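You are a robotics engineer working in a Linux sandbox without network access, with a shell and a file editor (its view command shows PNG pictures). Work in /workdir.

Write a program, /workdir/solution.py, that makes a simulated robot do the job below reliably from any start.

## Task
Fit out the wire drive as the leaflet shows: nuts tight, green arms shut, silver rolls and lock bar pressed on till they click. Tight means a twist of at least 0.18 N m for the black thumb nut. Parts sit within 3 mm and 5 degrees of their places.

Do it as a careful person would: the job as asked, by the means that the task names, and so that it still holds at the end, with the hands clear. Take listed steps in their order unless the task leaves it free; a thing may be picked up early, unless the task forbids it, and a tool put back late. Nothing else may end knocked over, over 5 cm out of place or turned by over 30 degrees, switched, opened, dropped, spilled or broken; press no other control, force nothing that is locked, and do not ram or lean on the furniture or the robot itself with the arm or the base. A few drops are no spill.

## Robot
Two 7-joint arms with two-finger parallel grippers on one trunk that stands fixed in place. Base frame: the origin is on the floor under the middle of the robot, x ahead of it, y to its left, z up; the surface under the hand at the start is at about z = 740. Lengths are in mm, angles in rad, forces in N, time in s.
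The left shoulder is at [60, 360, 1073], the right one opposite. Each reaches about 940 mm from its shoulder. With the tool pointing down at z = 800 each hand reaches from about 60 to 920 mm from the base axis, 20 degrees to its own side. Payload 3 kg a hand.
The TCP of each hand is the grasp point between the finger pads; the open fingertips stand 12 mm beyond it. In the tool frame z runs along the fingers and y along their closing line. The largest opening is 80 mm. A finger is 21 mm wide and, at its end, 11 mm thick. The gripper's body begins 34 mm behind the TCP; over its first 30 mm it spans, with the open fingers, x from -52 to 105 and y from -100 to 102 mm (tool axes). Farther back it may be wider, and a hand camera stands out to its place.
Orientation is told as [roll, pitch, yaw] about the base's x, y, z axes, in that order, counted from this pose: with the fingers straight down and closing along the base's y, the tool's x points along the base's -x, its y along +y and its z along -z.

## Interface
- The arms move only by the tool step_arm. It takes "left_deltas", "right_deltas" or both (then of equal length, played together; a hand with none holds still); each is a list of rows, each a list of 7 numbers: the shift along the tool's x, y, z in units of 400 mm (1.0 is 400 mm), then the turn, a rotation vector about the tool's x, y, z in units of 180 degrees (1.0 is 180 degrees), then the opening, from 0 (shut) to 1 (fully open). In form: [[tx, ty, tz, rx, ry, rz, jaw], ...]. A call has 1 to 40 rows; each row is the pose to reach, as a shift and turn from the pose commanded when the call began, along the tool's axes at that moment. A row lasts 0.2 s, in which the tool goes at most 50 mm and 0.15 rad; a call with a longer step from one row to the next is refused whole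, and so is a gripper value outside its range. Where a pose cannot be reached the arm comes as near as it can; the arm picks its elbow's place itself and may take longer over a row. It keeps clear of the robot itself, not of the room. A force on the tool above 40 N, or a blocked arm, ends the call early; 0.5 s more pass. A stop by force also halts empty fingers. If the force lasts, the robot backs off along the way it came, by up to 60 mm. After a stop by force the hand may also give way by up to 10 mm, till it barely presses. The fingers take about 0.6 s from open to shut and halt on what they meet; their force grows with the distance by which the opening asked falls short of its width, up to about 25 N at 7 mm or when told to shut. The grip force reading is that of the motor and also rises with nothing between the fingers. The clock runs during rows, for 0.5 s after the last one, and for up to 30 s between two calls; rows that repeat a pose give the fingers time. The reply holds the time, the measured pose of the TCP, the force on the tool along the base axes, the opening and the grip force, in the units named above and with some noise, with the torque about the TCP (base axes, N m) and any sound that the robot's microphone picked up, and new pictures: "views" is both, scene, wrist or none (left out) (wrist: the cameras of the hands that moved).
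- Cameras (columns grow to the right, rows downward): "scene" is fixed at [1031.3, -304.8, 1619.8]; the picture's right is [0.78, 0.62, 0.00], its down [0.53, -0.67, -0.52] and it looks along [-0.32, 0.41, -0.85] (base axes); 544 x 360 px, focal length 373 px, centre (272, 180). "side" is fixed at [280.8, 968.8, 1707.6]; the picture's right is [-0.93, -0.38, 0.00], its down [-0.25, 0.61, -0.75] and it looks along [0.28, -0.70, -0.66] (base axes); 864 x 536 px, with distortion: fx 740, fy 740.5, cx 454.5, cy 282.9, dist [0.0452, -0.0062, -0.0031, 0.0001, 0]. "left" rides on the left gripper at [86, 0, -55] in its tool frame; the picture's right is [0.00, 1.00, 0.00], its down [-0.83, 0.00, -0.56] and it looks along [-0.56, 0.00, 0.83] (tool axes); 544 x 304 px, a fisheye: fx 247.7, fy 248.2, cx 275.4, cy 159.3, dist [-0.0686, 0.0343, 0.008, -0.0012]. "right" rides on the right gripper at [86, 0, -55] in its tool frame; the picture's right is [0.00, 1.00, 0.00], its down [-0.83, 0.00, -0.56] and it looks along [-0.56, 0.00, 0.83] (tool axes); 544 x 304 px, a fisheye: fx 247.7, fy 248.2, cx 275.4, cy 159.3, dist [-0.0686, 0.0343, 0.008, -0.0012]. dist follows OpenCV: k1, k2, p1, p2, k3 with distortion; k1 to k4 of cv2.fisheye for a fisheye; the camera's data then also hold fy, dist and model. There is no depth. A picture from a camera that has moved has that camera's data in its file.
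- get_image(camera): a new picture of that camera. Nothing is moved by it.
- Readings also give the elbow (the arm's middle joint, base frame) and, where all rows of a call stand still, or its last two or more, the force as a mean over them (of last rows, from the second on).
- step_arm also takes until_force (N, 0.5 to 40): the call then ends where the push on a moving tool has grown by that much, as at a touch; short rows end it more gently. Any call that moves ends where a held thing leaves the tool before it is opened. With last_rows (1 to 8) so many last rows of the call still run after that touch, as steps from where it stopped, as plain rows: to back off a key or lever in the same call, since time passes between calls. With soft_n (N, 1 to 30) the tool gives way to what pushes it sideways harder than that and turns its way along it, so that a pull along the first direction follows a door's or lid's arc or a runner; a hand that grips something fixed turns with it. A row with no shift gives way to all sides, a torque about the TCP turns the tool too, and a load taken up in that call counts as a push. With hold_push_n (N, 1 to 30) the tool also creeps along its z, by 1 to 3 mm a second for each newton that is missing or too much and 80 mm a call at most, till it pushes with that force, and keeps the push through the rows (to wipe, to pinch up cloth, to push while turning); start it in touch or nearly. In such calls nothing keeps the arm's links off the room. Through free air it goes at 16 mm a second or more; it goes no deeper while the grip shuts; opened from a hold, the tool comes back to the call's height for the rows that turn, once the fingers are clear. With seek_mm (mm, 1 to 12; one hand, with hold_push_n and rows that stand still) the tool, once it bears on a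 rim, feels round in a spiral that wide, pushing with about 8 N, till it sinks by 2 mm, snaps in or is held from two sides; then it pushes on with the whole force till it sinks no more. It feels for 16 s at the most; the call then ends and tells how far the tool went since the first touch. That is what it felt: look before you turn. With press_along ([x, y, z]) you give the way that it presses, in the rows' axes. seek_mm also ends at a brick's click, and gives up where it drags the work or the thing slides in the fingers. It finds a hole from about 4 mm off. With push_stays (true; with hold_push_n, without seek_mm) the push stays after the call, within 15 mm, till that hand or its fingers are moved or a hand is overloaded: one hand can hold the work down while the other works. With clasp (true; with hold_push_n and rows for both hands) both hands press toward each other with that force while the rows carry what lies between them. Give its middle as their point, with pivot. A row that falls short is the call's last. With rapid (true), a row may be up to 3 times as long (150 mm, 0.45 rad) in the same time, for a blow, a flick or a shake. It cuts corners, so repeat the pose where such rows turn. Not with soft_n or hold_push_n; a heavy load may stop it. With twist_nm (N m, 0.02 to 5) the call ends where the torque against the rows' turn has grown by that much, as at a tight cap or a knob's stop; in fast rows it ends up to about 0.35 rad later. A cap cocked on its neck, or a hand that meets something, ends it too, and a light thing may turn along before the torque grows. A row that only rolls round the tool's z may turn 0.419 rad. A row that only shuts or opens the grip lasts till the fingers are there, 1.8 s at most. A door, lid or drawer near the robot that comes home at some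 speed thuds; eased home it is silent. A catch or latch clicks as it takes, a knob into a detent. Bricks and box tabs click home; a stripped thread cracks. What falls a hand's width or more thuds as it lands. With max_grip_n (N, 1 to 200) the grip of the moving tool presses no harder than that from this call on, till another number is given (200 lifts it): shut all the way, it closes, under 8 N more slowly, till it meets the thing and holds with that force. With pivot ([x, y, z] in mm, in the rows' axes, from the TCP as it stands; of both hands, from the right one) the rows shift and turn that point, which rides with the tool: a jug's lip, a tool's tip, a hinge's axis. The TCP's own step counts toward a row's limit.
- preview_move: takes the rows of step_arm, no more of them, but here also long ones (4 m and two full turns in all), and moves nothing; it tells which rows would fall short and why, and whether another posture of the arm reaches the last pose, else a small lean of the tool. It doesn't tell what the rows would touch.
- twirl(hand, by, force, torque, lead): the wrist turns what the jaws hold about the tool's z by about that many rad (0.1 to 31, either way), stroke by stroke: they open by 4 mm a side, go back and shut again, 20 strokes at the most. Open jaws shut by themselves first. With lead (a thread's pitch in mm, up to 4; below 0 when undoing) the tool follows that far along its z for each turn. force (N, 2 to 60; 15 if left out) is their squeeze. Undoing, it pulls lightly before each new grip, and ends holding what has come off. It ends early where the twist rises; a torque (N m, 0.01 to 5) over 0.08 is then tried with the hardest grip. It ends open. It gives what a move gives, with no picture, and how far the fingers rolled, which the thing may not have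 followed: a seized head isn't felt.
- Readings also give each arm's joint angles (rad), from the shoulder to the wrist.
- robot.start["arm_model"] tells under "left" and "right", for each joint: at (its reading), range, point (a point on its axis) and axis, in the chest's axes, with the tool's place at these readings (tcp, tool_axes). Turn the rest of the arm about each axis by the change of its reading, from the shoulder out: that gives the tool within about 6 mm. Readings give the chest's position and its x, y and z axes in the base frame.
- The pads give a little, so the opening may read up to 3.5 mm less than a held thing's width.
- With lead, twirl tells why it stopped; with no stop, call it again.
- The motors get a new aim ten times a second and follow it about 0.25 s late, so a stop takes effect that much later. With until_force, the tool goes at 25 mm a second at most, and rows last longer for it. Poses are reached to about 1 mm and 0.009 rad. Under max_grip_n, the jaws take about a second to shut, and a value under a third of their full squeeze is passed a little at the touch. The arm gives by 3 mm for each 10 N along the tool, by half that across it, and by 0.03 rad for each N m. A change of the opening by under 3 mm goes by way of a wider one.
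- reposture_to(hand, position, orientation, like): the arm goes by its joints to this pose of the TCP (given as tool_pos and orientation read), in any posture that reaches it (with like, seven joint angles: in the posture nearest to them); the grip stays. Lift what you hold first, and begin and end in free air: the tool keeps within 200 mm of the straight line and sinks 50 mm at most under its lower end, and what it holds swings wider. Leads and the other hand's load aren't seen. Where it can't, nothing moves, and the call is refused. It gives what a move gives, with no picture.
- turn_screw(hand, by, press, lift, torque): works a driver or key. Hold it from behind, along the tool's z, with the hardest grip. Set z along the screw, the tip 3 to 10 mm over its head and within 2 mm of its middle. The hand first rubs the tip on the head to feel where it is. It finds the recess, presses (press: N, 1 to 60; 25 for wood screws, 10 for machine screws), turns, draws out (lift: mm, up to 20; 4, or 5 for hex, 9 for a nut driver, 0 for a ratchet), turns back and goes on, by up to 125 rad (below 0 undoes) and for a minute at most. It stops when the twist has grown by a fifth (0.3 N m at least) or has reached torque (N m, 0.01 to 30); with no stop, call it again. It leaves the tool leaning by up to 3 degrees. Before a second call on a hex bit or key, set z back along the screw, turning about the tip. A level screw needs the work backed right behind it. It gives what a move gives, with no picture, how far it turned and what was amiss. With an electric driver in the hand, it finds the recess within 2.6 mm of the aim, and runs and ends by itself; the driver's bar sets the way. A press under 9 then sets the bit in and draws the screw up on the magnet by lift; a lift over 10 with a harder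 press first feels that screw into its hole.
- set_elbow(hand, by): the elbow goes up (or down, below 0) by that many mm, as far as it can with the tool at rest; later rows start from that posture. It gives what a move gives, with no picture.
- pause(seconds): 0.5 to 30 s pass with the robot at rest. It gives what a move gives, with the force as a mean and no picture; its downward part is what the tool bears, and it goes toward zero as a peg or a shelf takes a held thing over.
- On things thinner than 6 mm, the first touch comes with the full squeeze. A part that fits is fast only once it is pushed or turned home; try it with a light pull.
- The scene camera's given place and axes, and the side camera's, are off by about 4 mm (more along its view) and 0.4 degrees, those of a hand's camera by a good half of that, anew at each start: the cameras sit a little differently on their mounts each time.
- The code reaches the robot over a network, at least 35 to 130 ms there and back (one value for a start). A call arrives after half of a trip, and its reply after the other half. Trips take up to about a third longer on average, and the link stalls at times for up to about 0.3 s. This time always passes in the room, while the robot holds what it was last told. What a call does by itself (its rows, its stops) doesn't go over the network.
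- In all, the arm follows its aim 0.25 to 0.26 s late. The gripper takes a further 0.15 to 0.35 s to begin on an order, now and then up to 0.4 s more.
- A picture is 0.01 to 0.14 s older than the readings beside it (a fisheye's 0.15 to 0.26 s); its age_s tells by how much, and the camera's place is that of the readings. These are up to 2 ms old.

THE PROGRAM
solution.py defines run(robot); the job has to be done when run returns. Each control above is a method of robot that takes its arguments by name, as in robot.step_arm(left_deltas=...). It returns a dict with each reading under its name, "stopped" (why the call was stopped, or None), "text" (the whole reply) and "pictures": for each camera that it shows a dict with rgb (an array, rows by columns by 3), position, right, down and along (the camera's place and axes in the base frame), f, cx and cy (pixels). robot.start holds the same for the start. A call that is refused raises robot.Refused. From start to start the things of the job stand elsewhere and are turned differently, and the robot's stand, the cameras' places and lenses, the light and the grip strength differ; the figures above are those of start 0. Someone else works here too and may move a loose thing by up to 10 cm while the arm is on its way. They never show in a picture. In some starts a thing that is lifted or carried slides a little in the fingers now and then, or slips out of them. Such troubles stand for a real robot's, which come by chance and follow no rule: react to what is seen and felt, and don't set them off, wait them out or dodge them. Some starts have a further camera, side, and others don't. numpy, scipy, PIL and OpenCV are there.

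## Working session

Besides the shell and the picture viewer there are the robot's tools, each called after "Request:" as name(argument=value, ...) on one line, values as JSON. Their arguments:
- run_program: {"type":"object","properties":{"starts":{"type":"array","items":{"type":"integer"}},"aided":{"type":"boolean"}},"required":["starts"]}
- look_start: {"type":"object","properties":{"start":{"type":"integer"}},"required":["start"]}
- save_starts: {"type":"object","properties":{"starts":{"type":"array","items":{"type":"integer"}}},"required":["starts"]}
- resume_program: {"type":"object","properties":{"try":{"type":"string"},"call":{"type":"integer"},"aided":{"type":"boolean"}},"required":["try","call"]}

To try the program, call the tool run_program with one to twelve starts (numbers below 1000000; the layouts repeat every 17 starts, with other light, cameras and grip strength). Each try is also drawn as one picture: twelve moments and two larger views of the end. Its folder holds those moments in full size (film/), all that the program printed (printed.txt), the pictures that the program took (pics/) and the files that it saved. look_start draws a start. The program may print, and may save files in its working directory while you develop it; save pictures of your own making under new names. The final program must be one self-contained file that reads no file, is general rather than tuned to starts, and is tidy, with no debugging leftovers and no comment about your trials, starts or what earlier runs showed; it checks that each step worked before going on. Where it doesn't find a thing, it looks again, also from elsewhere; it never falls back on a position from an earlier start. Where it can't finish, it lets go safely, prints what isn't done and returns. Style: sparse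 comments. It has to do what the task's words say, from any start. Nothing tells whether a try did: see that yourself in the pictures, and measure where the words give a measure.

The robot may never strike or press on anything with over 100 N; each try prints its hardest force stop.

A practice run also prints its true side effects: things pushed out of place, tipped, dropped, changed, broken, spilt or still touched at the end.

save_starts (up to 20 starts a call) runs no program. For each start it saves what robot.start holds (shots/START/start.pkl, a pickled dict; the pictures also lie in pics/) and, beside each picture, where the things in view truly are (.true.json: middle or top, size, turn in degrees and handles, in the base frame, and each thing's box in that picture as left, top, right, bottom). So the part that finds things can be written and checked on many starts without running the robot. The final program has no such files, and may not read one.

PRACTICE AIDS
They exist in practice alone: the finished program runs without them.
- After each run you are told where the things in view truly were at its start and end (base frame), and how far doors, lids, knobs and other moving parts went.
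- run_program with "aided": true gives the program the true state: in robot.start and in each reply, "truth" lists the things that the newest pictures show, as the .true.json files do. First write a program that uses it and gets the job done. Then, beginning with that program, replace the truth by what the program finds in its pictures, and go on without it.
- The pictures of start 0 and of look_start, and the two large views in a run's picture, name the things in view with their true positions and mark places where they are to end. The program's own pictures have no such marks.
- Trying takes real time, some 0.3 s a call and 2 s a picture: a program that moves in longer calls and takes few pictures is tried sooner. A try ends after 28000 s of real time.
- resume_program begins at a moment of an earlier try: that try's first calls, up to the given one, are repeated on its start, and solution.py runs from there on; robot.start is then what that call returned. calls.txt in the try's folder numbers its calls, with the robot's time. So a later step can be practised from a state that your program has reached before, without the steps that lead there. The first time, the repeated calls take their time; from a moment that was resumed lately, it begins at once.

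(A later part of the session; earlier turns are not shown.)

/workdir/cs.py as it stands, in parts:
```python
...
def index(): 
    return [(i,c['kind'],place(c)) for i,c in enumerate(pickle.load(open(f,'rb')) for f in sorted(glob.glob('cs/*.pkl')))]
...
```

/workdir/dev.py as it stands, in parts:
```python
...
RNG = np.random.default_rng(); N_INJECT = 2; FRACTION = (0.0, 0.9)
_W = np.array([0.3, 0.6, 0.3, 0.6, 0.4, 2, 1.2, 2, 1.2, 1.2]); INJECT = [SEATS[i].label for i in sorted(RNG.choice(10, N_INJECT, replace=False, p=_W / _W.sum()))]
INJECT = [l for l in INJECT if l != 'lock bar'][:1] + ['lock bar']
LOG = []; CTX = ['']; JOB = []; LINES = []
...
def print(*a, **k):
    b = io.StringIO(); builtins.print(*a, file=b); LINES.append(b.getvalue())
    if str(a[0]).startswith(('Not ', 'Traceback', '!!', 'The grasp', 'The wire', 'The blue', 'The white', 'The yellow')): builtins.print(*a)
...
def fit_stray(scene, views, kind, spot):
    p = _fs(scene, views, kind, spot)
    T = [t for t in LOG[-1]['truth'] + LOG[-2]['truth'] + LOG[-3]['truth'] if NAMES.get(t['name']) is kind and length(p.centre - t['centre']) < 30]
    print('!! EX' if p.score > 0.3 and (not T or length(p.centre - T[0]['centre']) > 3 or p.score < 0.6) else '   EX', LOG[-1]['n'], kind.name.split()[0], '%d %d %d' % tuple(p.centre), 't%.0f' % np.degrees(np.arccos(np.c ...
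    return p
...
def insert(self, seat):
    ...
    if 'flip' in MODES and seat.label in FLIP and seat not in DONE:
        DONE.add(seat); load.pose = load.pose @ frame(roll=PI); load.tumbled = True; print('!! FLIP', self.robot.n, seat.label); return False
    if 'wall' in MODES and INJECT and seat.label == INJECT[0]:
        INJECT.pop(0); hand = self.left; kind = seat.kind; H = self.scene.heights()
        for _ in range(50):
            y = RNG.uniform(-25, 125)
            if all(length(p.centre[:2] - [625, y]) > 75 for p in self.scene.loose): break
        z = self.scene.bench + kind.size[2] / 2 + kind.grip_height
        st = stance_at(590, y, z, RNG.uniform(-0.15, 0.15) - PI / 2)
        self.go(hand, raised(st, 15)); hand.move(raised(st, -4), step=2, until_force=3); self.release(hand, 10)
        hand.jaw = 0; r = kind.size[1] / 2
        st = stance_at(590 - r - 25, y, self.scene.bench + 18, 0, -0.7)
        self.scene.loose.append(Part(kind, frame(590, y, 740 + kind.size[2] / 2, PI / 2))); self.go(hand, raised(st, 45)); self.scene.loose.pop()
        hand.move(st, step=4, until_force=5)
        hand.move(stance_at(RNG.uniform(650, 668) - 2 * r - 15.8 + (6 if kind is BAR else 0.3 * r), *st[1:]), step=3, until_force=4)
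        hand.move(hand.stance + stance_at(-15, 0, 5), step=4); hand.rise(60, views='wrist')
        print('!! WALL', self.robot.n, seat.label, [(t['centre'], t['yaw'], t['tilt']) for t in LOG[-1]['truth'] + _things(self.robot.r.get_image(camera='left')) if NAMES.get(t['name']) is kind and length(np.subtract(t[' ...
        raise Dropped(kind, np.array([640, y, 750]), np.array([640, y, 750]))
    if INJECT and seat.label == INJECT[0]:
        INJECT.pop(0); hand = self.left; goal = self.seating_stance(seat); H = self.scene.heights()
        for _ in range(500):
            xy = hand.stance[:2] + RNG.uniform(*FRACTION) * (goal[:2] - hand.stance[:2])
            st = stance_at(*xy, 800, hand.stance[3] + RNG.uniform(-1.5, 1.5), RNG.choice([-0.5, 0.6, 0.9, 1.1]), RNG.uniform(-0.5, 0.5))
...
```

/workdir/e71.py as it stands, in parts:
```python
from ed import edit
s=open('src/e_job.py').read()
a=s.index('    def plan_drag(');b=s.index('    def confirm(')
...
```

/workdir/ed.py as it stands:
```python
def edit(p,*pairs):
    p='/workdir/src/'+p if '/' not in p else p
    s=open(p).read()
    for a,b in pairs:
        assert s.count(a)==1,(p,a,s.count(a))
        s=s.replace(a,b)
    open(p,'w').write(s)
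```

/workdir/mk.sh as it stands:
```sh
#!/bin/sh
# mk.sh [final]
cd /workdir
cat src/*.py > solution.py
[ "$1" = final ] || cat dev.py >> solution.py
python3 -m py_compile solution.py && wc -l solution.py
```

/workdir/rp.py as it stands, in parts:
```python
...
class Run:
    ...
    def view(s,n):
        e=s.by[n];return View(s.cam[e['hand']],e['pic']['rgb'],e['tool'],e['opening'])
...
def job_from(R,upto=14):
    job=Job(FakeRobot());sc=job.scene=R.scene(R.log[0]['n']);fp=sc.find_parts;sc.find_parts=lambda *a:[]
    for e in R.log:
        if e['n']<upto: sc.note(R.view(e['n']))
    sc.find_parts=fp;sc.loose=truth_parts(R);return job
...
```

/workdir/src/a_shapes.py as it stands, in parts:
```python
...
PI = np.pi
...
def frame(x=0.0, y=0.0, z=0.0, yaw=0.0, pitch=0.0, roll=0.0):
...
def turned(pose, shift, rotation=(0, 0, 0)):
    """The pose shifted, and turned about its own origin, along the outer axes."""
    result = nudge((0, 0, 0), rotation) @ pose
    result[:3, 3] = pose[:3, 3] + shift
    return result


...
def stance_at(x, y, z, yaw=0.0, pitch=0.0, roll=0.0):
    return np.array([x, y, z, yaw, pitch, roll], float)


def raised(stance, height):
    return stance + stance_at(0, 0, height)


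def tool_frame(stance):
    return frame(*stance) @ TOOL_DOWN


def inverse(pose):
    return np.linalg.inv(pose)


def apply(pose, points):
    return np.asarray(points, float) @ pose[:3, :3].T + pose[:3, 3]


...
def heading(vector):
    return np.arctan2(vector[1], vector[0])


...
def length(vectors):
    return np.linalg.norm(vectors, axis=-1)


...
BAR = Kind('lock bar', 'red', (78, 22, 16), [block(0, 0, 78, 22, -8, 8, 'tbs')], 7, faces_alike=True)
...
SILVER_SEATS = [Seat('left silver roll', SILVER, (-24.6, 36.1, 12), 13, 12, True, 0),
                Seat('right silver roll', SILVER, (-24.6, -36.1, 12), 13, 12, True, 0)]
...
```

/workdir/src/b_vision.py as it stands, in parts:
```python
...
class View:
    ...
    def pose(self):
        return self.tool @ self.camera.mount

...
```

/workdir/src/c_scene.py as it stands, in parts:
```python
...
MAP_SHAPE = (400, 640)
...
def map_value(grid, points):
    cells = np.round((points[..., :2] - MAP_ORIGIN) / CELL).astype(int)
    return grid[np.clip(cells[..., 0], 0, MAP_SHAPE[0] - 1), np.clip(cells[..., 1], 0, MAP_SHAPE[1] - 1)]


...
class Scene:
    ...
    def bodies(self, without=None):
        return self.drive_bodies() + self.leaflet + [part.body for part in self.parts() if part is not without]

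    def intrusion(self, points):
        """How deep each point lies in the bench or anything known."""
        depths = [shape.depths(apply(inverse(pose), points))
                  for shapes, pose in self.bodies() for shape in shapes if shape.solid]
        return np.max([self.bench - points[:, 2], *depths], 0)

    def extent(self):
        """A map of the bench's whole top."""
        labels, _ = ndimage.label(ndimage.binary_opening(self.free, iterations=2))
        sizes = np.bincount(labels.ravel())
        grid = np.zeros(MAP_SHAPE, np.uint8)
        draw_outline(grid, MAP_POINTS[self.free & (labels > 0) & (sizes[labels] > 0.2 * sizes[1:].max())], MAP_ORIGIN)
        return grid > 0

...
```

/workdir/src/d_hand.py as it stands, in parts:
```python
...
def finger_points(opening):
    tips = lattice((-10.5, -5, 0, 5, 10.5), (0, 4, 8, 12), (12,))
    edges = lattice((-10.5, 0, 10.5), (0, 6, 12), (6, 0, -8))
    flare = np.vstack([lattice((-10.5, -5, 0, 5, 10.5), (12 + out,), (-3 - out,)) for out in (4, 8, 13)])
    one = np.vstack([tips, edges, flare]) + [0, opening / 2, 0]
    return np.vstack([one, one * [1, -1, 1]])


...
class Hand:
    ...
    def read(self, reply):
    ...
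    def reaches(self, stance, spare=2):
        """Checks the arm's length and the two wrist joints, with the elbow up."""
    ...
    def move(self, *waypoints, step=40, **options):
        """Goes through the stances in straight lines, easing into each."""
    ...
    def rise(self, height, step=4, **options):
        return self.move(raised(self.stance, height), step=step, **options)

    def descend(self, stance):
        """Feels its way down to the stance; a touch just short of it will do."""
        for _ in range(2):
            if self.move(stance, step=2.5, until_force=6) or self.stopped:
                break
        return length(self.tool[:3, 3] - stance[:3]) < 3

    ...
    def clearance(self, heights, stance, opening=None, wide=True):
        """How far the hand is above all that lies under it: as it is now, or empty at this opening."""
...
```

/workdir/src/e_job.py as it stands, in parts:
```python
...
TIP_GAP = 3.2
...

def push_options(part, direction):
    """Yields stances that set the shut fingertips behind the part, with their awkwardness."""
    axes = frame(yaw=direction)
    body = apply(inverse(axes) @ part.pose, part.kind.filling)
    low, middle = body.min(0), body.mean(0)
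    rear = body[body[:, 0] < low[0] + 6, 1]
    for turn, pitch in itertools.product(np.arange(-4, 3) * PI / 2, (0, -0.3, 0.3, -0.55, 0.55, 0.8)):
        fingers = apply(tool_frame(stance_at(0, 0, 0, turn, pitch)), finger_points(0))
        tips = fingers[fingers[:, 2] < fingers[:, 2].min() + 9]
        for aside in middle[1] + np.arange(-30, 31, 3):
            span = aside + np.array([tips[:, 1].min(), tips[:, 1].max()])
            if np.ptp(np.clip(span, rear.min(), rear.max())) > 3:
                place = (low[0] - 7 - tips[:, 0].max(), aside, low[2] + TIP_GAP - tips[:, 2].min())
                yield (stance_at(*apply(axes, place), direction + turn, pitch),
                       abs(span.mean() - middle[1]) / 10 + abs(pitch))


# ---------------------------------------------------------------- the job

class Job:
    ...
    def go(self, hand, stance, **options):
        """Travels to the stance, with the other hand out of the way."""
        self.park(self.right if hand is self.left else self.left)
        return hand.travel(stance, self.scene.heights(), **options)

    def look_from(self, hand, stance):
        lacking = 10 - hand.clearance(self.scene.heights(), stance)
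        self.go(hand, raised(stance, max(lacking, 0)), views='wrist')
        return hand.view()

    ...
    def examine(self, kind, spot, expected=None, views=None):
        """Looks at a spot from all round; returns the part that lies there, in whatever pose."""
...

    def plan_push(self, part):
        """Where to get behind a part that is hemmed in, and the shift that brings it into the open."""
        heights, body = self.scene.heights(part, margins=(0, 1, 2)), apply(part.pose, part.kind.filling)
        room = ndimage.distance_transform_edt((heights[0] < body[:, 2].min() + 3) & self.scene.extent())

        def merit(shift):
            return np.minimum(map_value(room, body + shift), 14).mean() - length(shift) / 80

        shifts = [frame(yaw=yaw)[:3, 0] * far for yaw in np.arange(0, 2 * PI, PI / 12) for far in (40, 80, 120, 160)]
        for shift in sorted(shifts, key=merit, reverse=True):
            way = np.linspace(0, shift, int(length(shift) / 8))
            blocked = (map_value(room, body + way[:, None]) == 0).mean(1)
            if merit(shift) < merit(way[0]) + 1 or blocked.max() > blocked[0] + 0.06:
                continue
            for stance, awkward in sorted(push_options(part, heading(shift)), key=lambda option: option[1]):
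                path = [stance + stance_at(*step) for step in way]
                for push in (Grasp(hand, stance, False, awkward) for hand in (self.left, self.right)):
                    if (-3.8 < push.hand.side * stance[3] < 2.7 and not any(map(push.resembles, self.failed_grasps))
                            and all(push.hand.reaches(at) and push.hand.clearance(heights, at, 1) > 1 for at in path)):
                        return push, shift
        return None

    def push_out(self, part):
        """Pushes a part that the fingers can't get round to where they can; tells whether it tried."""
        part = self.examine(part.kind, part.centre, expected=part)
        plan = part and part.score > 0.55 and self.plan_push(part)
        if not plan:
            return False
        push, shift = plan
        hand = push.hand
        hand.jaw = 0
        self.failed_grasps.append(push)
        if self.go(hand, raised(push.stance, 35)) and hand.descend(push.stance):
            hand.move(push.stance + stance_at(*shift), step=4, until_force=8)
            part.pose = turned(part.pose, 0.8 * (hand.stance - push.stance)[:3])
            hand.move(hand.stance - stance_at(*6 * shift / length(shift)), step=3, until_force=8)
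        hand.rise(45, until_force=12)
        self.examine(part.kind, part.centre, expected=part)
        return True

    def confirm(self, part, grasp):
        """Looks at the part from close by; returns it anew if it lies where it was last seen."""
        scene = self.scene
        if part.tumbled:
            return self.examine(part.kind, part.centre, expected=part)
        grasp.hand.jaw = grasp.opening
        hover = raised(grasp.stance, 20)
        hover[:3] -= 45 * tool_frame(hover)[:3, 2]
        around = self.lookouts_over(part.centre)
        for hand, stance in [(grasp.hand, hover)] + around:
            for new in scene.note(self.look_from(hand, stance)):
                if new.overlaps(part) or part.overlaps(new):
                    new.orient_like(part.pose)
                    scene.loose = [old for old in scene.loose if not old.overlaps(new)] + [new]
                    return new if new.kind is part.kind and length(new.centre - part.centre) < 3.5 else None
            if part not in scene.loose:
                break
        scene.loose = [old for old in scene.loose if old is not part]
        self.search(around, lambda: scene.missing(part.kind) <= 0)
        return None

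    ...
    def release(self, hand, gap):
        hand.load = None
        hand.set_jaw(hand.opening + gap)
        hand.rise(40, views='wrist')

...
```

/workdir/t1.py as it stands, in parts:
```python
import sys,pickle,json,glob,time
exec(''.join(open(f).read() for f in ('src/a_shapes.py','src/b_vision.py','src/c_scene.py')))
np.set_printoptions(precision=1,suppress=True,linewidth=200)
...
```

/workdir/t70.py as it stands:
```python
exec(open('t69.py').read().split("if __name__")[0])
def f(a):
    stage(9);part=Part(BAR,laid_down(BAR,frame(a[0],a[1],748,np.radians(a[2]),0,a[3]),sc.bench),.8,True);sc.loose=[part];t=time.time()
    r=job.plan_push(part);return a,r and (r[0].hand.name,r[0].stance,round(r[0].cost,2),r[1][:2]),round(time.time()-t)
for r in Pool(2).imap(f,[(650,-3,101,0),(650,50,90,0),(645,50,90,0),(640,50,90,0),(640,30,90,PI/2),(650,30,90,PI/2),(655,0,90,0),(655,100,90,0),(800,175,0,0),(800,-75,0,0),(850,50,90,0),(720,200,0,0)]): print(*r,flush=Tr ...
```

```bash
cd /workdir; cat > /tmp/e2.py <<'EOF'
from ed import edit
s=open('/workdir/src/e_job.py').read()
a=s.index('def push_options(part, direction):');b=s.index('# ---------------------------------------------------------------- the job')
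s=s[:a]+'''def push_options(part, direction):
    """Yields stances that set the shut fingertips squarely behind the part, with their awkwardness."""
    axes = frame(yaw=direction)
    body = apply(inverse(axes) @ part.pose, part.kind.filling)
    low, middle = body.min(0), body[:, 1].mean()
    rear = body[body[:, 0] < low[0] + 5, 1]
    for turn, pitch in itertools.product(np.arange(-4, 3) * PI / 2, (0, -0.3, 0.3, -0.5, 0.55, 0.8)):
        fingers = apply(tool_frame(stance_at(0, 0, 0, turn, pitch)), finger_points(0))
        tips = fingers[fingers[:, 2] < fingers[:, 2].min() + 12]
        for aside in middle + np.arange(-24, 25, 2):
            left, right = np.clip(aside + np.percentile(tips[:, 1], (100, 0)), rear.min(), rear.max())
            if (bearing := min(left - middle, middle - right)) > 1:
                place = (low[0] - 7 - tips[:, 0].max(), aside, low[2] + TIP_GAP - tips[:, 2].min())
                yield stance_at(*apply(axes, place), direction + turn, pitch), abs(pitch) - bearing / 5


'''+s[b:]
a=s.index('    def plan_push(self, part):');b=s.index('    def confirm(self, part, grasp):')
s=s[:a]+'''    def plan_push(self, part):
        """Where to get behind a part that is hemmed in, and the shift that brings it into the open."""
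        scene, body = self.scene, apply(part.pose, part.kind.filling)
        tight, wide = scene.heights(part, margins=(0, 2))
        room = ndimage.distance_transform_edt((tight < body[:, 2].min() + 3) & scene.extent())
        # The fingers are checked in space instead of by the map, as they may reach under the plate.
        heights = [np.zeros(MAP_SHAPE), wide]

        def merit(shift):
            return np.minimum(map_value(room, body + shift), 14).mean() - length(shift) / 80

        def clear(hand, start, end, without=None):
            path = np.linspace(start, end, int(length(end - start) / 7))
            fingers = (apply(tool_frame(start), finger_points(0)) + (path - start)[:, None, :3]).reshape(-1, 3)
            return (all(hand.reaches(at) and hand.clearance(heights, at, 1, wide=False) > 1 for at in path)
                    and scene.intrusion(fingers, without).max() < -2)

        shifts = [frame(yaw=yaw)[:3, 0] * far for yaw in np.arange(0, 2 * PI, PI / 12) for far in (40, 80, 120, 160)]
        for shift in sorted(shifts, key=merit, reverse=True):
            blocked = (map_value(room, body + np.linspace(0, shift, 20)[:, None]) == 0).mean(1)
            if merit(shift) < merit(0 * shift) + 1 or blocked.max() > blocked[0] + 0.06:
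                continue
            for start, awkward in sorted(push_options(part, heading(shift)), key=lambda option: option[1]):
                end = start + stance_at(*shift)
                for push in (Grasp(hand, start, False, awkward) for hand in (self.left, self.right)):
                    if (-3.8 < push.hand.side * start[3] < 2.7 and not any(map(push.resembles, self.failed_grasps))
                            and clear(push.hand, start, backed_off(start, 45)) and clear(push.hand, start, end, part)
                            and clear(push.hand, end, backed_off(end, 45), part)):
                        return push, shift
        return None

    def push_out(self, part):
        """Pushes a part that the fingers can't get round to where they can; tells whether it tried."""
        part = self.examine(part.kind, part.centre, expected=part)
        plan = part and part.score > 0.55 and self.plan_push(part)
        if not plan:
            return False
        push, shift = plan
        hand = push.hand
        hand.jaw = 0
        self.failed_grasps.append(push)
        if self.go(hand, backed_off(push.stance, 45)) and hand.descend(push.stance):
            hand.move(push.stance + stance_at(*shift), step=4, until_force=8)
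            part.pose = turned(part.pose, 0.9 * (hand.stance - push.stance)[:3])
            hand.move(hand.stance - stance_at(*6 * shift / length(shift)), step=3, until_force=8)
        hand.move(backed_off(hand.stance, 45), step=4, until_force=12)
        self.examine(part.kind, part.centre, expected=part)
        return True

'''+s[b:]
open('/workdir/src/e_job.py','w').write(s)
edit('e_job.py',('''        hover = raised(grasp.stance, 20)
        hover[:3] -= 45 * tool_frame(hover)[:3, 2]
''','''        hover = backed_off(raised(grasp.stance, 20), 45)
'''))
edit('a_shapes.py',('''def inverse(pose):''','''def backed_off(stance, distance):
    return stance - stance_at(*distance * tool_frame(stance)[:3, 2])


def inverse(pose):'''))
edit('c_scene.py',('def intrusion(self, points):','def intrusion(self, points, without=None):'),
('for shapes, pose in self.bodies() for shape in shapes if shape.solid]','for shapes, pose in self.bodies(without) for shape in shapes if shape.solid]'))
EOF
PYTHONPATH=. python /tmp/e2.py; sed -i 's/(850,50,90,0)/(660,30,90,0),(850,50,90,0)/' t70.py; export OMP_NUM_THREADS=1 OPENBLAS_NUM_THREADS=1; time python t70.py
```

```text
(650, -3, 101, 0) ('left', array([640.  ,  56.38, 758.44,  -0.  ,  -0.5 ,   0.  ]), np.float64(-0.32), array([  -0., -160.])) 3
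(650, 50, 90, 0) ('left', array([644.  ,  -8.  , 758.44,   0.  ,  -0.5 ,   0.  ]), np.float64(-1.29), array([  0., 160.])) 9
(645, 50, 90, 0) ('left', array([643.  ,  -8.  , 758.44,   0.  ,  -0.5 ,   0.  ]), np.float64(-1.7), array([  0., 160.])) 8
(640, 50, 90, 0) ('left', array([641.88, -11.11, 758.59,  -2.88,   0.55,   0.  ]), np.float64(0.31), array([-31.06, 115.91])) 4
(640, 30, 90, 1.5707963267948966) ('left', array([634.  ,  88.  , 757.44,  -0.  ,  -0.3 ,   0.  ]), np.float64(-1.22), array([  -0., -160.])) 4
(650, 30, 90, 1.5707963267948966) ('left', array([644.  ,  88.  , 758.44,  -0.  ,  -0.5 ,   0.  ]), np.float64(-1.1), array([  -0., -160.])) 5
(655, 0, 90, 0) ('left', array([645.  ,  58.  , 758.44,  -0.  ,  -0.5 ,   0.  ]), np.float64(-0.49), array([  -0., -160.])) 6
(655, 100, 90, 0) ('left', array([645.  ,  42.  , 758.44,   0.  ,  -0.5 ,   0.  ]), np.float64(-0.49), array([  0., 160.])) 5
(800, 175, 0, 0) None 17
(800, -75, 0, 0) None 11
(660, 30, 90, 0) None 16
(850, 50, 90, 0) None 13
(720, 200, 0, 0) ('left', array([780.6 , 196.19, 757.44,  -1.83,  -0.3 ,   0.  ]), np.float64(-0.01), array([-77.27,  20.71])) 5
real	0m58.869s
user	1m46.985s
sys	0m0.401s
```

```bash
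cd /workdir; python - <<'EOF'
s=open('dev.py').read()
s=s.replace("st = stance_at(590, y, z, RNG.uniform(-0.15, 0.15) - PI / 2)\n","st = stance_at(576, y, z, RNG.uniform(-0.15, 0.15) - PI / 2)\n        lack = max(0, 1 - hand.clearance(H, raised(st, 4), wide=False)) if kind is BAR else 0\n        if kind is not BAR: st[3] += PI / 2 * kind.round\n")
s=s.replace("hand.move(raised(st, -4), step=2, until_force=3); self.release(hand, 10)","hand.move(raised(st, -4 if not lack else lack + 4), step=2, until_force=3); self.release(hand, 10)")
s=s.replace("stance_at(590 - r - 25","stance_at(576 - r - 25").replace("frame(590, y,","frame(576, y,")
s=s.replace("self.go(hand, raised(st, 15)); hand.move(raised(st, -4 if","self.go(hand, raised(st, 60)); hand.move(raised(st, -4 if")
s=s.replace("RNG.uniform(650, 668)","RNG.uniform(645, 664)")
open('dev.py','w').write(s)
EOF
grep -n "'wall' in MODES" -A18 dev.py | cut -c1-200; ./mk.sh; export OMP_NUM_THREADS=1 OPENBLAS_NUM_THREADS=1; cat > t74.py <<'EOF'
from rp import *
R=Run('056_start438');job=job_from(R);sc=job.scene;full=R.scene(R.log[-1]['n']);sc.fitted=full.fitted;sc.arm_angles=full.arm_angles;sc.loose=[]
V=[R.view(e['n']) for e in R.log if 266<=e['n']<=271]
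print([(e['n'],e['where'][-30:]) for e in R.log if 262<=e['n']<=275])
p=fit_stray(sc,V,BAR,np.array([650,8,750.]));print(p.score,p.centre,np.degrees(heading(p.pose[:3,0])),p.pose[2,:3])
EOF
python t74.py; ls -la r*.pkl base.pkl
```

```text
85:    if 'wall' in MODES and INJECT and seat.label == INJECT[0]:
86-        INJECT.pop(0); hand = self.left; kind = seat.kind; H = self.scene.heights()
87-        for _ in range(50):
88-            y = RNG.uniform(-25, 125)
89-            if all(length(p.centre[:2] - [625, y]) > 75 for p in self.scene.loose): break
90-        z = self.scene.bench + kind.size[2] / 2 + kind.grip_height
91-        st = stance_at(576, y, z, RNG.uniform(-0.15, 0.15) - PI / 2)
92-        lack = max(0, 1 - hand.clearance(H, raised(st, 4), wide=False)) if kind is BAR else 0
93-        if kind is not BAR: st[3] += PI / 2 * kind.round
94-        self.go(hand, raised(st, 60)); hand.move(raised(st, -4 if not lack else lack + 4), step=2, until_force=3); self.release(hand, 10)
95-        hand.jaw = 0; r = kind.size[1] / 2
96-        st = stance_at(576 - r - 25, y, self.scene.bench + 18, 0, -0.7)
97-        self.scene.loose.append(Part(kind, frame(576, y, 740 + kind.size[2] / 2, PI / 2))); self.go(hand, raised(st, 45)); self.scene.loose.pop()
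98-        hand.move(st, step=4, until_force=5)
99-        hand.move(stance_at(RNG.uniform(645, 664) - 2 * r - 15.8 + (6 if kind is BAR else 0.3 * r), *st[1:]), step=3, until_force=4)
100-        hand.move(hand.stance + stance_at(-15, 0, 5), step=4); hand.rise(60, views='wrist')
101-        print('!! WALL', self.robot.n, seat.label, [(t['centre'], t['yaw'], t['tilt']) for t in LOG[-1]['truth'] + _things(self.robot.r.get_image(camera='left')) if NAMES.get(t['name']) is kind an
102-        raise Dropped(kind, np.array([640, y, 750]), np.array([640, y, 750]))
103-    if INJECT and seat.label == INJECT[0]:
2036 solution.py
[(262, 'fit>fit>insert>rise>move'), (265, '>hunt>look_from>go>travel>move'), (266, 'round>look_from>go>travel>move'), (267, 'round>look_from>go>travel>move'), (268, 'round>look_from>go>travel>move'), (269, 'round>look_from>go>travel>move'), (271, 'round>look_from>go>travel>move'), (272, '>hunt>look_from>go>travel>move'), (273, '>hunt>look_from>go>travel>move'), (274, '>hunt>look_from>go>travel>move')]
0.7895673976314201 [658.99   7.74 747.61] 89.948146168081 [-0.  0.  1.]
-rw-r--r-- 1 agent agent 185563 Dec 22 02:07 base.pkl
-rw-r--r-- 1 agent agent  20983 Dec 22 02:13 r1.pkl
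-rw-r--r-- 1 agent agent  10153 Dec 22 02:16 r2.pkl
-rw-r--r-- 1 agent agent 128446 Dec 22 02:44 r3.pkl
-rw-r--r-- 1 agent agent   3081 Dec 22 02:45 r4.pkl
```

```bash
cd /workdir; export OMP_NUM_THREADS=1 OPENBLAS_NUM_THREADS=1; nohup nice python cs.py r5.pkl > r5.txt 2>&1 &
sleep 1; echo started
```

```text
started
```

Request:
run_program(starts=[440,441,442,443,444,445], aided=true)

```text
start 440: the program ran to its end; ended at 1317 s after 310 calls; force stops 0; side effects: none; picture: runs/057_start440/film.png
truly, at the start (base frame, mm): gold drive roll middle [677.0, 241.0, 746.0], turned -120.0 degrees; gold drive roll middle [689.0, 310.0, 746.0], turned -66.0 degrees; blue wire guide middle [860.0, 417.0, 757.0], turned -118.0 degrees; yellow wire guide middle [814.0, 284.0, 757.0], turned -109.0 degrees; white wire guide middle [774.0, 267.0, 757.0], turned -83.0 degrees; black thumb nut middle [736.0, 234.0, 752.0], turned -87.0 degrees; silver pressure roll middle [668.0, -131.0, 746.0], turned -103.0 degrees; black thumb nut middle [770.0, 318.0, 752.0], turned -101.0 degrees; silver pressure roll middle [693.0, -275.0, 746.0], turned -71.0 degrees; red lock bar middle [767.0, -148.0, 748.0], turned -102.0 degrees; right pressure arm middle [789.0, -12.0, 787.0], turned to 45.0 degrees (shut 0.0, open 45.0); left pressure arm middle [789.0, 112.0, 787.0], turned to 45.0 degrees (shut 0.0, open 45.0)
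truly, at the end (base frame, mm): gold drive roll middle [694.0, 86.0, 792.0], turned -160.0 degrees; gold drive roll middle [694.0, 14.0, 792.0], turned -106.0 degrees; blue wire guide middle [715.0, 128.0, 797.0], turned -90.0 degrees; yellow wire guide middle [715.0, 50.0, 797.0], turned -90.0 degrees; white wire guide middle [715.0, -28.0, 797.0], turned -90.0 degrees; black thumb nut middle [695.0, 86.0, 810.0], turned -109.0 degrees; silver pressure roll middle [736.0, 86.0, 792.0], turned -33.0 degrees; black thumb nut middle [695.0, 14.0, 810.0], turned -162.0 degrees; silver pressure roll middle [735.0, 14.0, 792.0], turned -21.0 degrees; red lock bar middle [779.0, 50.0, 812.0], turned -90.0 degrees
truly, parts that move: right pressure arm turns from 0 (shut) to 45 (open) degrees: 45 at the start, -0 to 45 on the way, -0 at the end; left pressure arm turns from 0 (shut) to 45 (open) degrees: 45 at the start, -0 to 45 on the way, 0.3 at the end
!! WALL 110 white guide [([606.0, -9.0, 746.0], -85.0, 90)]
The white guide slipped out of the fingers
!! SET 133 l white 670 314 t90
!! SET 156 l white 668 328 t0
!! SLID 167 white wire guide off(tool) [-0.6  0.2  2.6] tilt 0
!! WALL 261 lock bar []
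!! SET 287 l lock 594 150 t0
The wire drive is fitted out
cpu 243 wall 1201 pics 121

start 441: the program ran to its end; ended at 1159 s after 277 calls; force stops 0; side effects: none; picture: runs/057_start441/film.png
truly, at the start (base frame, mm): gold drive roll middle [622.0, 239.0, 746.0], turned -56.0 degrees; gold drive roll middle [695.0, 325.0, 746.0], turned -74.0 degrees; blue wire guide middle [750.0, 371.0, 757.0], turned -90.0 degrees; yellow wire guide middle [944.0, 286.0, 757.0], turned -59.0 degrees; white wire guide middle [781.0, 228.0, 757.0], turned -109.0 degrees; black thumb nut middle [735.0, 250.0, 752.0], turned -96.0 degrees; silver pressure roll middle [662.0, -154.0, 746.0], turned -97.0 degrees; black thumb nut middle [794.0, 351.0, 752.0], turned -118.0 degrees; silver pressure roll middle [598.0, -155.0, 746.0], turned -68.0 degrees; red lock bar middle [831.0, -168.0, 748.0], turned -71.0 degrees; left pressure arm middle [789.0, 112.0, 787.0], turned to 45.0 degrees (shut 0.0, open 45.0); right pressure arm middle [789.0, -12.0, 787.0], turned to 45.0 degrees (shut 0.0, open 45.0)
truly, at the end (base frame, mm): gold drive roll middle [695.0, 14.0, 792.0], turned -97.0 degrees; gold drive roll middle [695.0, 86.0, 792.0], turned -114.0 degrees; blue wire guide middle [715.0, 128.0, 797.0], turned -90.0 degrees; yellow wire guide middle [715.0, 50.0, 797.0], turned -90.0 degrees; white wire guide middle [715.0, -28.0, 797.0], turned -90.0 degrees; black thumb nut middle [694.0, 86.0, 810.0], turned -158.0 degrees; silver pressure roll middle [736.0, 14.0, 792.0], turned -47.0 degrees; black thumb nut middle [695.0, 14.0, 810.0], turned -180.0 degrees; silver pressure roll middle [736.0, 86.0, 792.0], turned 8.0 degrees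; red lock bar middle [779.0, 50.0, 812.0], turned -90.0 degrees
truly, parts that move: left pressure arm turns from 0 (shut) to 45 (open) degrees: 45 at the start, -0 to 45 on the way, 0.5 at the end; right pressure arm turns from 0 (shut) to 45 (open) degrees: 45 at the start, -0 to 45 on the way, 0.3 at the end
!! WALL 158 left silver roll []
!! WALL 226 lock bar [([600.0, 12.0, 748.0], -90.0, 0)]
!! SET 253 l lock 590 -11 t0
The wire drive is fitted out
cpu 176 wall 1009 pics 105

start 442: the program ran to its end; ended at 1635 s after 380 calls; force stops 0; side effects: none; picture: runs/057_start442/film.png
truly, at the start (base frame, mm): gold drive roll middle [670.0, 233.0, 746.0], turned -106.0 degrees; gold drive roll middle [651.0, 325.0, 746.0], turned -126.0 degrees; blue wire guide middle [817.0, 384.0, 757.0], turned -59.0 degrees; yellow wire guide middle [809.0, 328.0, 757.0], turned -64.0 degrees; white wire guide middle [745.0, 261.0, 757.0], turned -56.0 degrees; black thumb nut middle [633.0, 138.0, 752.0], turned -82.0 degrees; silver pressure roll middle [604.0, -101.0, 746.0], turned -110.0 degrees; black thumb nut middle [898.0, 238.0, 752.0], turned -95.0 degrees; silver pressure roll middle [640.0, -203.0, 746.0], turned -99.0 degrees; red lock bar middle [821.0, -116.0, 748.0], turned -112.0 degrees; right pressure arm middle [789.0, -12.0, 787.0], turned to 45.0 degrees (shut 0.0, open 45.0); left pressure arm middle [789.0, 112.0, 787.0], turned to 45.0 degrees (shut 0.0, open 45.0)
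truly, at the end (base frame, mm): gold drive roll middle [694.0, 86.0, 792.0], turned -146.0 degrees; gold drive roll middle [695.0, 14.0, 792.0], turned -165.0 degrees; blue wire guide middle [715.0, 128.0, 797.0], turned -90.0 degrees; yellow wire guide middle [715.0, 50.0, 797.0], turned -90.0 degrees; white wire guide middle [715.0, -28.0, 797.0], turned -90.0 degrees; black thumb nut middle [695.0, 86.0, 810.0], turned -146.0 degrees; silver pressure roll middle [736.0, 86.0, 792.0], turned -100.0 degrees; black thumb nut middle [695.0, 14.0, 810.0], turned 108.0 degrees; silver pressure roll middle [736.0, 14.0, 792.0], turned -43.0 degrees; red lock bar middle [779.0, 50.0, 812.0], turned -90.0 degrees
truly, parts that move: right pressure arm turns from 0 (shut) to 45 (open) degrees: 45 at the start, -0 to 45 on the way, 0.1 at the end; left pressure arm turns from 0 (shut) to 45 (open) degrees: 45 at the start, -0 to 45 on the way, 0.4 at the end
!! WALL 133 yellow guide [([606.0, 50.0, 746.0], -92.0, 90)]
The yellow guide slipped out of the fingers
!! SET 162 l yellow 655 314 t90
!! SET 185 l yellow 655 343 t0
The grasp of a silver roll failed
!! WALL 308 lock bar [([612.0, -15.0, 748.0], -90.0, 0)]
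!! SET 335 r lock 601 -73 t0
!! SET 353 r lock 594 -75 t0
The wire drive is fitted out
cpu 331 wall 1473 pics 157

start 443: the program ran to its end; ended at 1768 s after 430 calls; force stops 0; side effects: none; picture: runs/057_start443/film.png
truly, at the start (base frame, mm): gold drive roll middle [704.0, 237.0, 746.0], turned -71.0 degrees; gold drive roll middle [761.0, 390.0, 746.0], turned -109.0 degrees; blue wire guide middle [821.0, 396.0, 757.0], turned -90.0 degrees; yellow wire guide middle [769.0, 263.0, 757.0], turned -75.0 degrees; white wire guide middle [825.0, 296.0, 757.0], turned -88.0 degrees; black thumb nut middle [841.0, 194.0, 752.0], turned -119.0 degrees; silver pressure roll middle [606.0, -136.0, 746.0], turned -96.0 degrees; black thumb nut middle [770.0, 326.0, 752.0], turned -105.0 degrees; silver pressure roll middle [726.0, -290.0, 746.0], turned -95.0 degrees; red lock bar middle [820.0, -126.0, 748.0], turned -56.0 degrees
truly, at the end (base frame, mm): gold drive roll middle [695.0, 14.0, 792.0], turned -101.0 degrees; gold drive roll middle [695.0, 86.0, 792.0], turned -149.0 degrees; blue wire guide middle [715.0, 128.0, 797.0], turned -90.0 degrees; yellow wire guide middle [715.0, 50.0, 797.0], turned -89.0 degrees; white wire guide middle [715.0, -28.0, 797.0], turned -90.0 degrees; black thumb nut middle [694.0, 14.0, 810.0], turned -148.0 degrees; silver pressure roll middle [736.0, 86.0, 792.0], turned 33.0 degrees; black thumb nut middle [694.0, 86.0, 810.0], turned -172.0 degrees; silver pressure roll middle [736.0, 14.0, 792.0], turned -45.0 degrees; red lock bar middle [779.0, 50.0, 812.0], turned -90.0 degrees
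truly, parts that move: left pressure arm turns from 0 (shut) to 45 (open) degrees: 45 at the start, -0 to 45 on the way, 0.3 at the end; right pressure arm turns from 0 (shut) to 45 (open) degrees: 45 at the start, -0 to 45 on the way, 0.4 at the end
!! SLID 82 black thumb nut off(tool) [-0.4  0.4 11.5] tilt 1
!! WALL 151 yellow guide [([601.0, 43.0, 746.0], -91.0, 90)]
The yellow guide slipped out of the fingers
!! SET 182 l yellow 671 315 t90
!! SET 205 l yellow 670 343 t0
!! EVENT 241 fit>fit>insert>insert>go>travel>move [740.  86. 828.] stopped in row 20 (left hand): the held thing left the tool; the comma [('silver pressure roll', [749.0, 77.0, 797.0], -35.0, 37), ('silver pressure roll', [726.0, -290.0, 746.0], -95.0, 0)]
!! SET 272 l silver 595 75 t0
!! EVENT 309 fit>fit>insert>insert>go>travel>move [ 616. -159.  848.] stopped in row 7 (left hand): the held thing left the tool; the comman [('silver pressure roll', [736.0, 86.0, 792.0], 33.0, 0), ('silver pressure roll', [607.0, -169.0, 746.0], -95.0, 0)]
!! WALL 373 lock bar []
!! SET 400 l lock 582 -64 t0
The wire drive is fitted out
cpu 319 wall 1545 pics 169

start 444: the program ran to its end; ended at 1371 s after 322 calls; force stops 0; side effects: none; picture: runs/057_start444/film.png
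truly, at the start (base frame, mm): gold drive roll middle [628.0, 269.0, 746.0], turned -79.0 degrees; gold drive roll middle [600.0, 343.0, 746.0], turned -99.0 degrees; blue wire guide middle [839.0, 357.0, 757.0], turned -126.0 degrees; yellow wire guide middle [911.0, 292.0, 757.0], turned -117.0 degrees; white wire guide middle [824.0, 265.0, 757.0], turned -106.0 degrees; black thumb nut middle [743.0, 222.0, 752.0], turned -107.0 degrees; silver pressure roll middle [616.0, -114.0, 746.0], turned -81.0 degrees; black thumb nut middle [760.0, 322.0, 752.0], turned -61.0 degrees; silver pressure roll middle [599.0, -247.0, 746.0], turned -126.0 degrees; red lock bar middle [681.0, -217.0, 748.0], turned -100.0 degrees; right pressure arm middle [789.0, -12.0, 787.0], turned to 45.0 degrees (shut 0.0, open 45.0); left pressure arm middle [789.0, 112.0, 787.0], turned to 45.0 degrees (shut 0.0, open 45.0)
truly, at the end (base frame, mm): gold drive roll middle [695.0, 14.0, 792.0], turned -119.0 degrees; gold drive roll middle [695.0, 86.0, 792.0], turned -139.0 degrees; blue wire guide middle [715.0, 128.0, 797.0], turned -90.0 degrees; yellow wire guide middle [715.0, 50.0, 797.0], turned -90.0 degrees; white wire guide middle [715.0, -28.0, 797.0], turned -90.0 degrees; black thumb nut middle [695.0, 86.0, 810.0], turned -168.0 degrees; silver pressure roll middle [736.0, 86.0, 792.0], turned -1.0 degrees; black thumb nut middle [694.0, 14.0, 810.0], turned -123.0 degrees; silver pressure roll middle [736.0, 14.0, 792.0], turned -76.0 degrees; red lock bar middle [779.0, 50.0, 812.0], turned -90.0 degrees
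truly, parts that move: right pressure arm turns from 0 (shut) to 45 (open) degrees: 45 at the start, -0 to 45 on the way, 0.4 at the end; left pressure arm turns from 0 (shut) to 45 (open) degrees: 45 at the start, -0 to 45 on the way, 0.3 at the end
!! WALL 112 white guide [([602.0, -6.0, 746.0], -86.0, 90)]
The white guide slipped out of the fingers
!! SET 135 l white 669 314 t90
!! SET 158 l white 668 328 t0
!! SET 294 l lock 595 -59 t0
The wire drive is fitted out
cpu 248 wall 1256 pics 124

start 445: the program ran to its end; ended at 1315 s after 302 calls; force stops 0; side effects: none; picture: runs/057_start445/film.png
truly, at the start (base frame, mm): gold drive roll middle [598.0, 196.0, 746.0], turned -97.0 degrees; gold drive roll middle [696.0, 278.0, 746.0], turned -84.0 degrees; blue wire guide middle [743.0, 387.0, 757.0], turned -75.0 degrees; yellow wire guide middle [732.0, 337.0, 757.0], turned -76.0 degrees; white wire guide middle [798.0, 214.0, 757.0], turned -79.0 degrees; black thumb nut middle [774.0, 269.0, 752.0], turned -116.0 degrees; silver pressure roll middle [617.0, -60.0, 746.0], turned -85.0 degrees; black thumb nut middle [790.0, 369.0, 752.0], turned -78.0 degrees; silver pressure roll middle [666.0, -125.0, 746.0], turned -84.0 degrees; red lock bar middle [725.0, -235.0, 748.0], turned -108.0 degrees; right pressure arm middle [789.0, -12.0, 787.0], turned to 45.0 degrees (shut 0.0, open 45.0); left pressure arm middle [789.0, 112.0, 787.0], turned to 45.0 degrees (shut 0.0, open 45.0)
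truly, at the end (base frame, mm): gold drive roll middle [695.0, 14.0, 792.0], turned -164.0 degrees; gold drive roll middle [694.0, 86.0, 792.0], turned -134.0 degrees; blue wire guide middle [715.0, 128.0, 797.0], turned -90.0 degrees; yellow wire guide middle [715.0, 50.0, 797.0], turned -90.0 degrees; white wire guide middle [715.0, -28.0, 797.0], turned -90.0 degrees; black thumb nut middle [695.0, 86.0, 810.0], turned -178.0 degrees; silver pressure roll middle [736.0, 14.0, 792.0], turned -95.0 degrees; black thumb nut middle [695.0, 14.0, 810.0], turned -143.0 degrees; silver pressure roll middle [736.0, 86.0, 792.0], turned -14.0 degrees; red lock bar middle [779.0, 50.0, 812.0], turned -90.0 degrees
truly, parts that move: right pressure arm turns from 0 (shut) to 45 (open) degrees: 45 at the start, -0 to 45 on the way, 0.4 at the end; left pressure arm turns from 0 (shut) to 45 (open) degrees: 45 at the start, -0 to 45 on the way, 0.6 at the end
!! WALL 98 blue guide [([603.0, 75.0, 746.0], -86.0, 90)]
The blue guide slipped out of the fingers
!! SET 121 l blue 639 285 t90
!! SET 144 l blue 653 298 t0
!! WALL 248 lock bar [([605.0, -21.0, 748.0], -90.0, 0)]
!! SET 275 l lock 594 -62 t0
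The wire drive is fitted out
cpu 240 wall 1197 pics 115
```

```bash
cd /workdir; grep -B9 "!! WALL" runs/057_start445/log.txt | cut -c1-260 | tail -22; cat r5.txt
```

```text
#90 586 l fit>fit>insert>go>travel>rise>move  p[575.5, 72.0, 818.6] o[0.0, 0.003, -1.492] j0.0 F[-0.5, -0.4, 0.8] E1305  
#91 587 l fit>fit>insert>go>travel>lift_elbow {'by': 250} p[575.5, 71.8, 818.6] o[0.0, 0.003, -1.492] j0.0 F[-0.9, 0.5, 0.1] E1305  ['left hand out of reach, approached as far as the arm can: row 1']
#92 591 l fit>fit>insert>go>travel>move  p[546.1, 71.2, 832.9] o[-0.009, -0.696, 0.0] j0.0 F[0.9, -0.1, 0.2] E1287  
#93 592 l fit>fit>insert>go>travel>lift_elbow {'by': 250} p[546.3, 71.6, 832.8] o[-0.009, -0.696, 0.0] j0.0 F[-0.7, -0.5, -0.7] E1280  ['left hand out of reach, approached as far as the arm can: row 1']
#94 593 l fit>fit>insert>go>travel>move  p[543.5, 71.6, 803.5] o[0.005, -0.703, 0.0] j0.0 F[0.9, 0.0, -0.8] E1263  
#95 596 l fit>fit>insert>move {'until_force': 5} p[544.8, 71.6, 757.6] o[0.005, -0.703, 0.0] j0.0 F[0.2, -0.2, -0.5] E1225  
#96 599 l fit>fit>insert>move {'until_force': 4} p[573.9, 71.3, 757.6] o[0.005, -0.703, 0.0] j0.0 F[1.1, 0.0, -0.7] E1221 stopped in row 12 (left hand): the force on the tool changed by as much as was asked; the commanded pose now l 
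#97 600 l fit>fit>insert>move  p[559.5, 71.7, 762.3] o[0.004, -0.703, 0.0] j0.0 F[-0.9, -0.5, 0.8] E1228  
#98 604 l fit>fit>insert>rise>move {'views': 'wrist'} p[558.6, 71.5, 822.8] o[0.005, -0.702, 0.0] j0.0 F[-0.6, -0.1, 0.1] E1273  
!! WALL 98 blue guide [([603.0, 75.0, 746.0], -86.0, 90)]
--
#240 1087 l fit>fit>insert>go>travel>rise>move  p[576.0, -21.1, 815.7] o[0.002, 0.002, -1.473] j0.0 F[0.6, -0.8, 0.4] E1277  
#241 1088 l fit>fit>insert>go>travel>lift_elbow {'by': 250} p[575.9, -21.1, 815.5] o[0.002, 0.002, -1.473] j0.0 F[-0.5, -0.1, 0.1] E1277  ['left hand out of reach, approached as far as the arm can: row 1']
#242 1091 l fit>fit>insert>go>travel>move  p[541.0, -23.5, 833.7] o[-0.005, -0.703, 0.002] j0.0 F[0.2, 1.0, 0.7] E1238  
#243 1094 l fit>fit>insert>go>travel>lift_elbow {'by': 250} p[540.9, -23.3, 833.3] o[-0.005, -0.705, 0.0] j0.0 F[0.2, 0.2, 0.6] E1271  ['left hand out of reach, approached as far as the arm can: row 1']
#244 1095 l fit>fit>insert>go>travel>move  p[539.2, -23.5, 803.1] o[-0.003, -0.7, 0.002] j0.0 F[0.3, 0.7, -0.1] E1241  
#245 1098 l fit>fit>insert>move {'until_force': 5} p[540.1, -21.1, 756.8] o[-0.002, -0.7, 0.0] j0.0 F[-0.2, 0.0, -0.8] E1192  
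#246 1102 l fit>fit>insert>move {'until_force': 4} p[576.4, -22.2, 757.4] o[-0.002, -0.7, 0.0] j0.0 F[0.0, 0.1, 0.3] E1192 stopped in row 14 (left hand): the force on the tool changed by as much as was asked; the commanded pose now l 
#247 1103 l fit>fit>insert>move  p[561.7, -21.8, 762.6] o[-0.002, -0.7, 0.0] j0.0 F[-0.3, -0.1, 0.1] E1197  
#248 1107 l fit>fit>insert>rise>move {'views': 'wrist'} p[562.6, -21.1, 821.7] o[-0.002, -0.698, 0.0] j0.0 F[-0.3, 0.3, 0.0] E1247  
!! WALL 248 lock bar [([605.0, -21.0, 748.0], -90.0, 0)]
```

```bash
cd /workdir; python - <<'EOF'
s=open('dev.py').read()
s=s.replace("st = stance_at(576 - r - 25, y, self.scene.bench + 18, 0, -0.7)","st = stance_at(576 - r - 25, y + RNG.uniform(-4, 4), self.scene.bench + 19, RNG.uniform(-0.2, 0.2) * (kind is BAR), -0.5)")
s=s.replace("RNG.uniform(645, 664) - 2 * r - 15.8 + (6 if kind is BAR else 0.3 * r)","RNG.uniform(640, 658) - r - 15.8")
s=s.replace("hand.move(hand.stance + stance_at(-15, 0, 5), step=4); hand.rise(60, views='wrist')","hand.move(hand.stance + stance_at(-25, 0, 5), step=4); hand.rise(60); hand.jaw = 80; self.look_from(hand, stance_at(610, y, 870))")
s=s.replace("INJECT = [l for l in INJECT if l != 'lock bar'][:1] + ['lock bar']","INJECT = [SILVER_SEATS[RNG.integers(2)].label] + ['lock bar'] * 2")
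open('dev.py','w').write(s)
EOF
./mk.sh; cat r5.txt; ps aux | grep cs.py | head -3
```

```text
2036 solution.py
```

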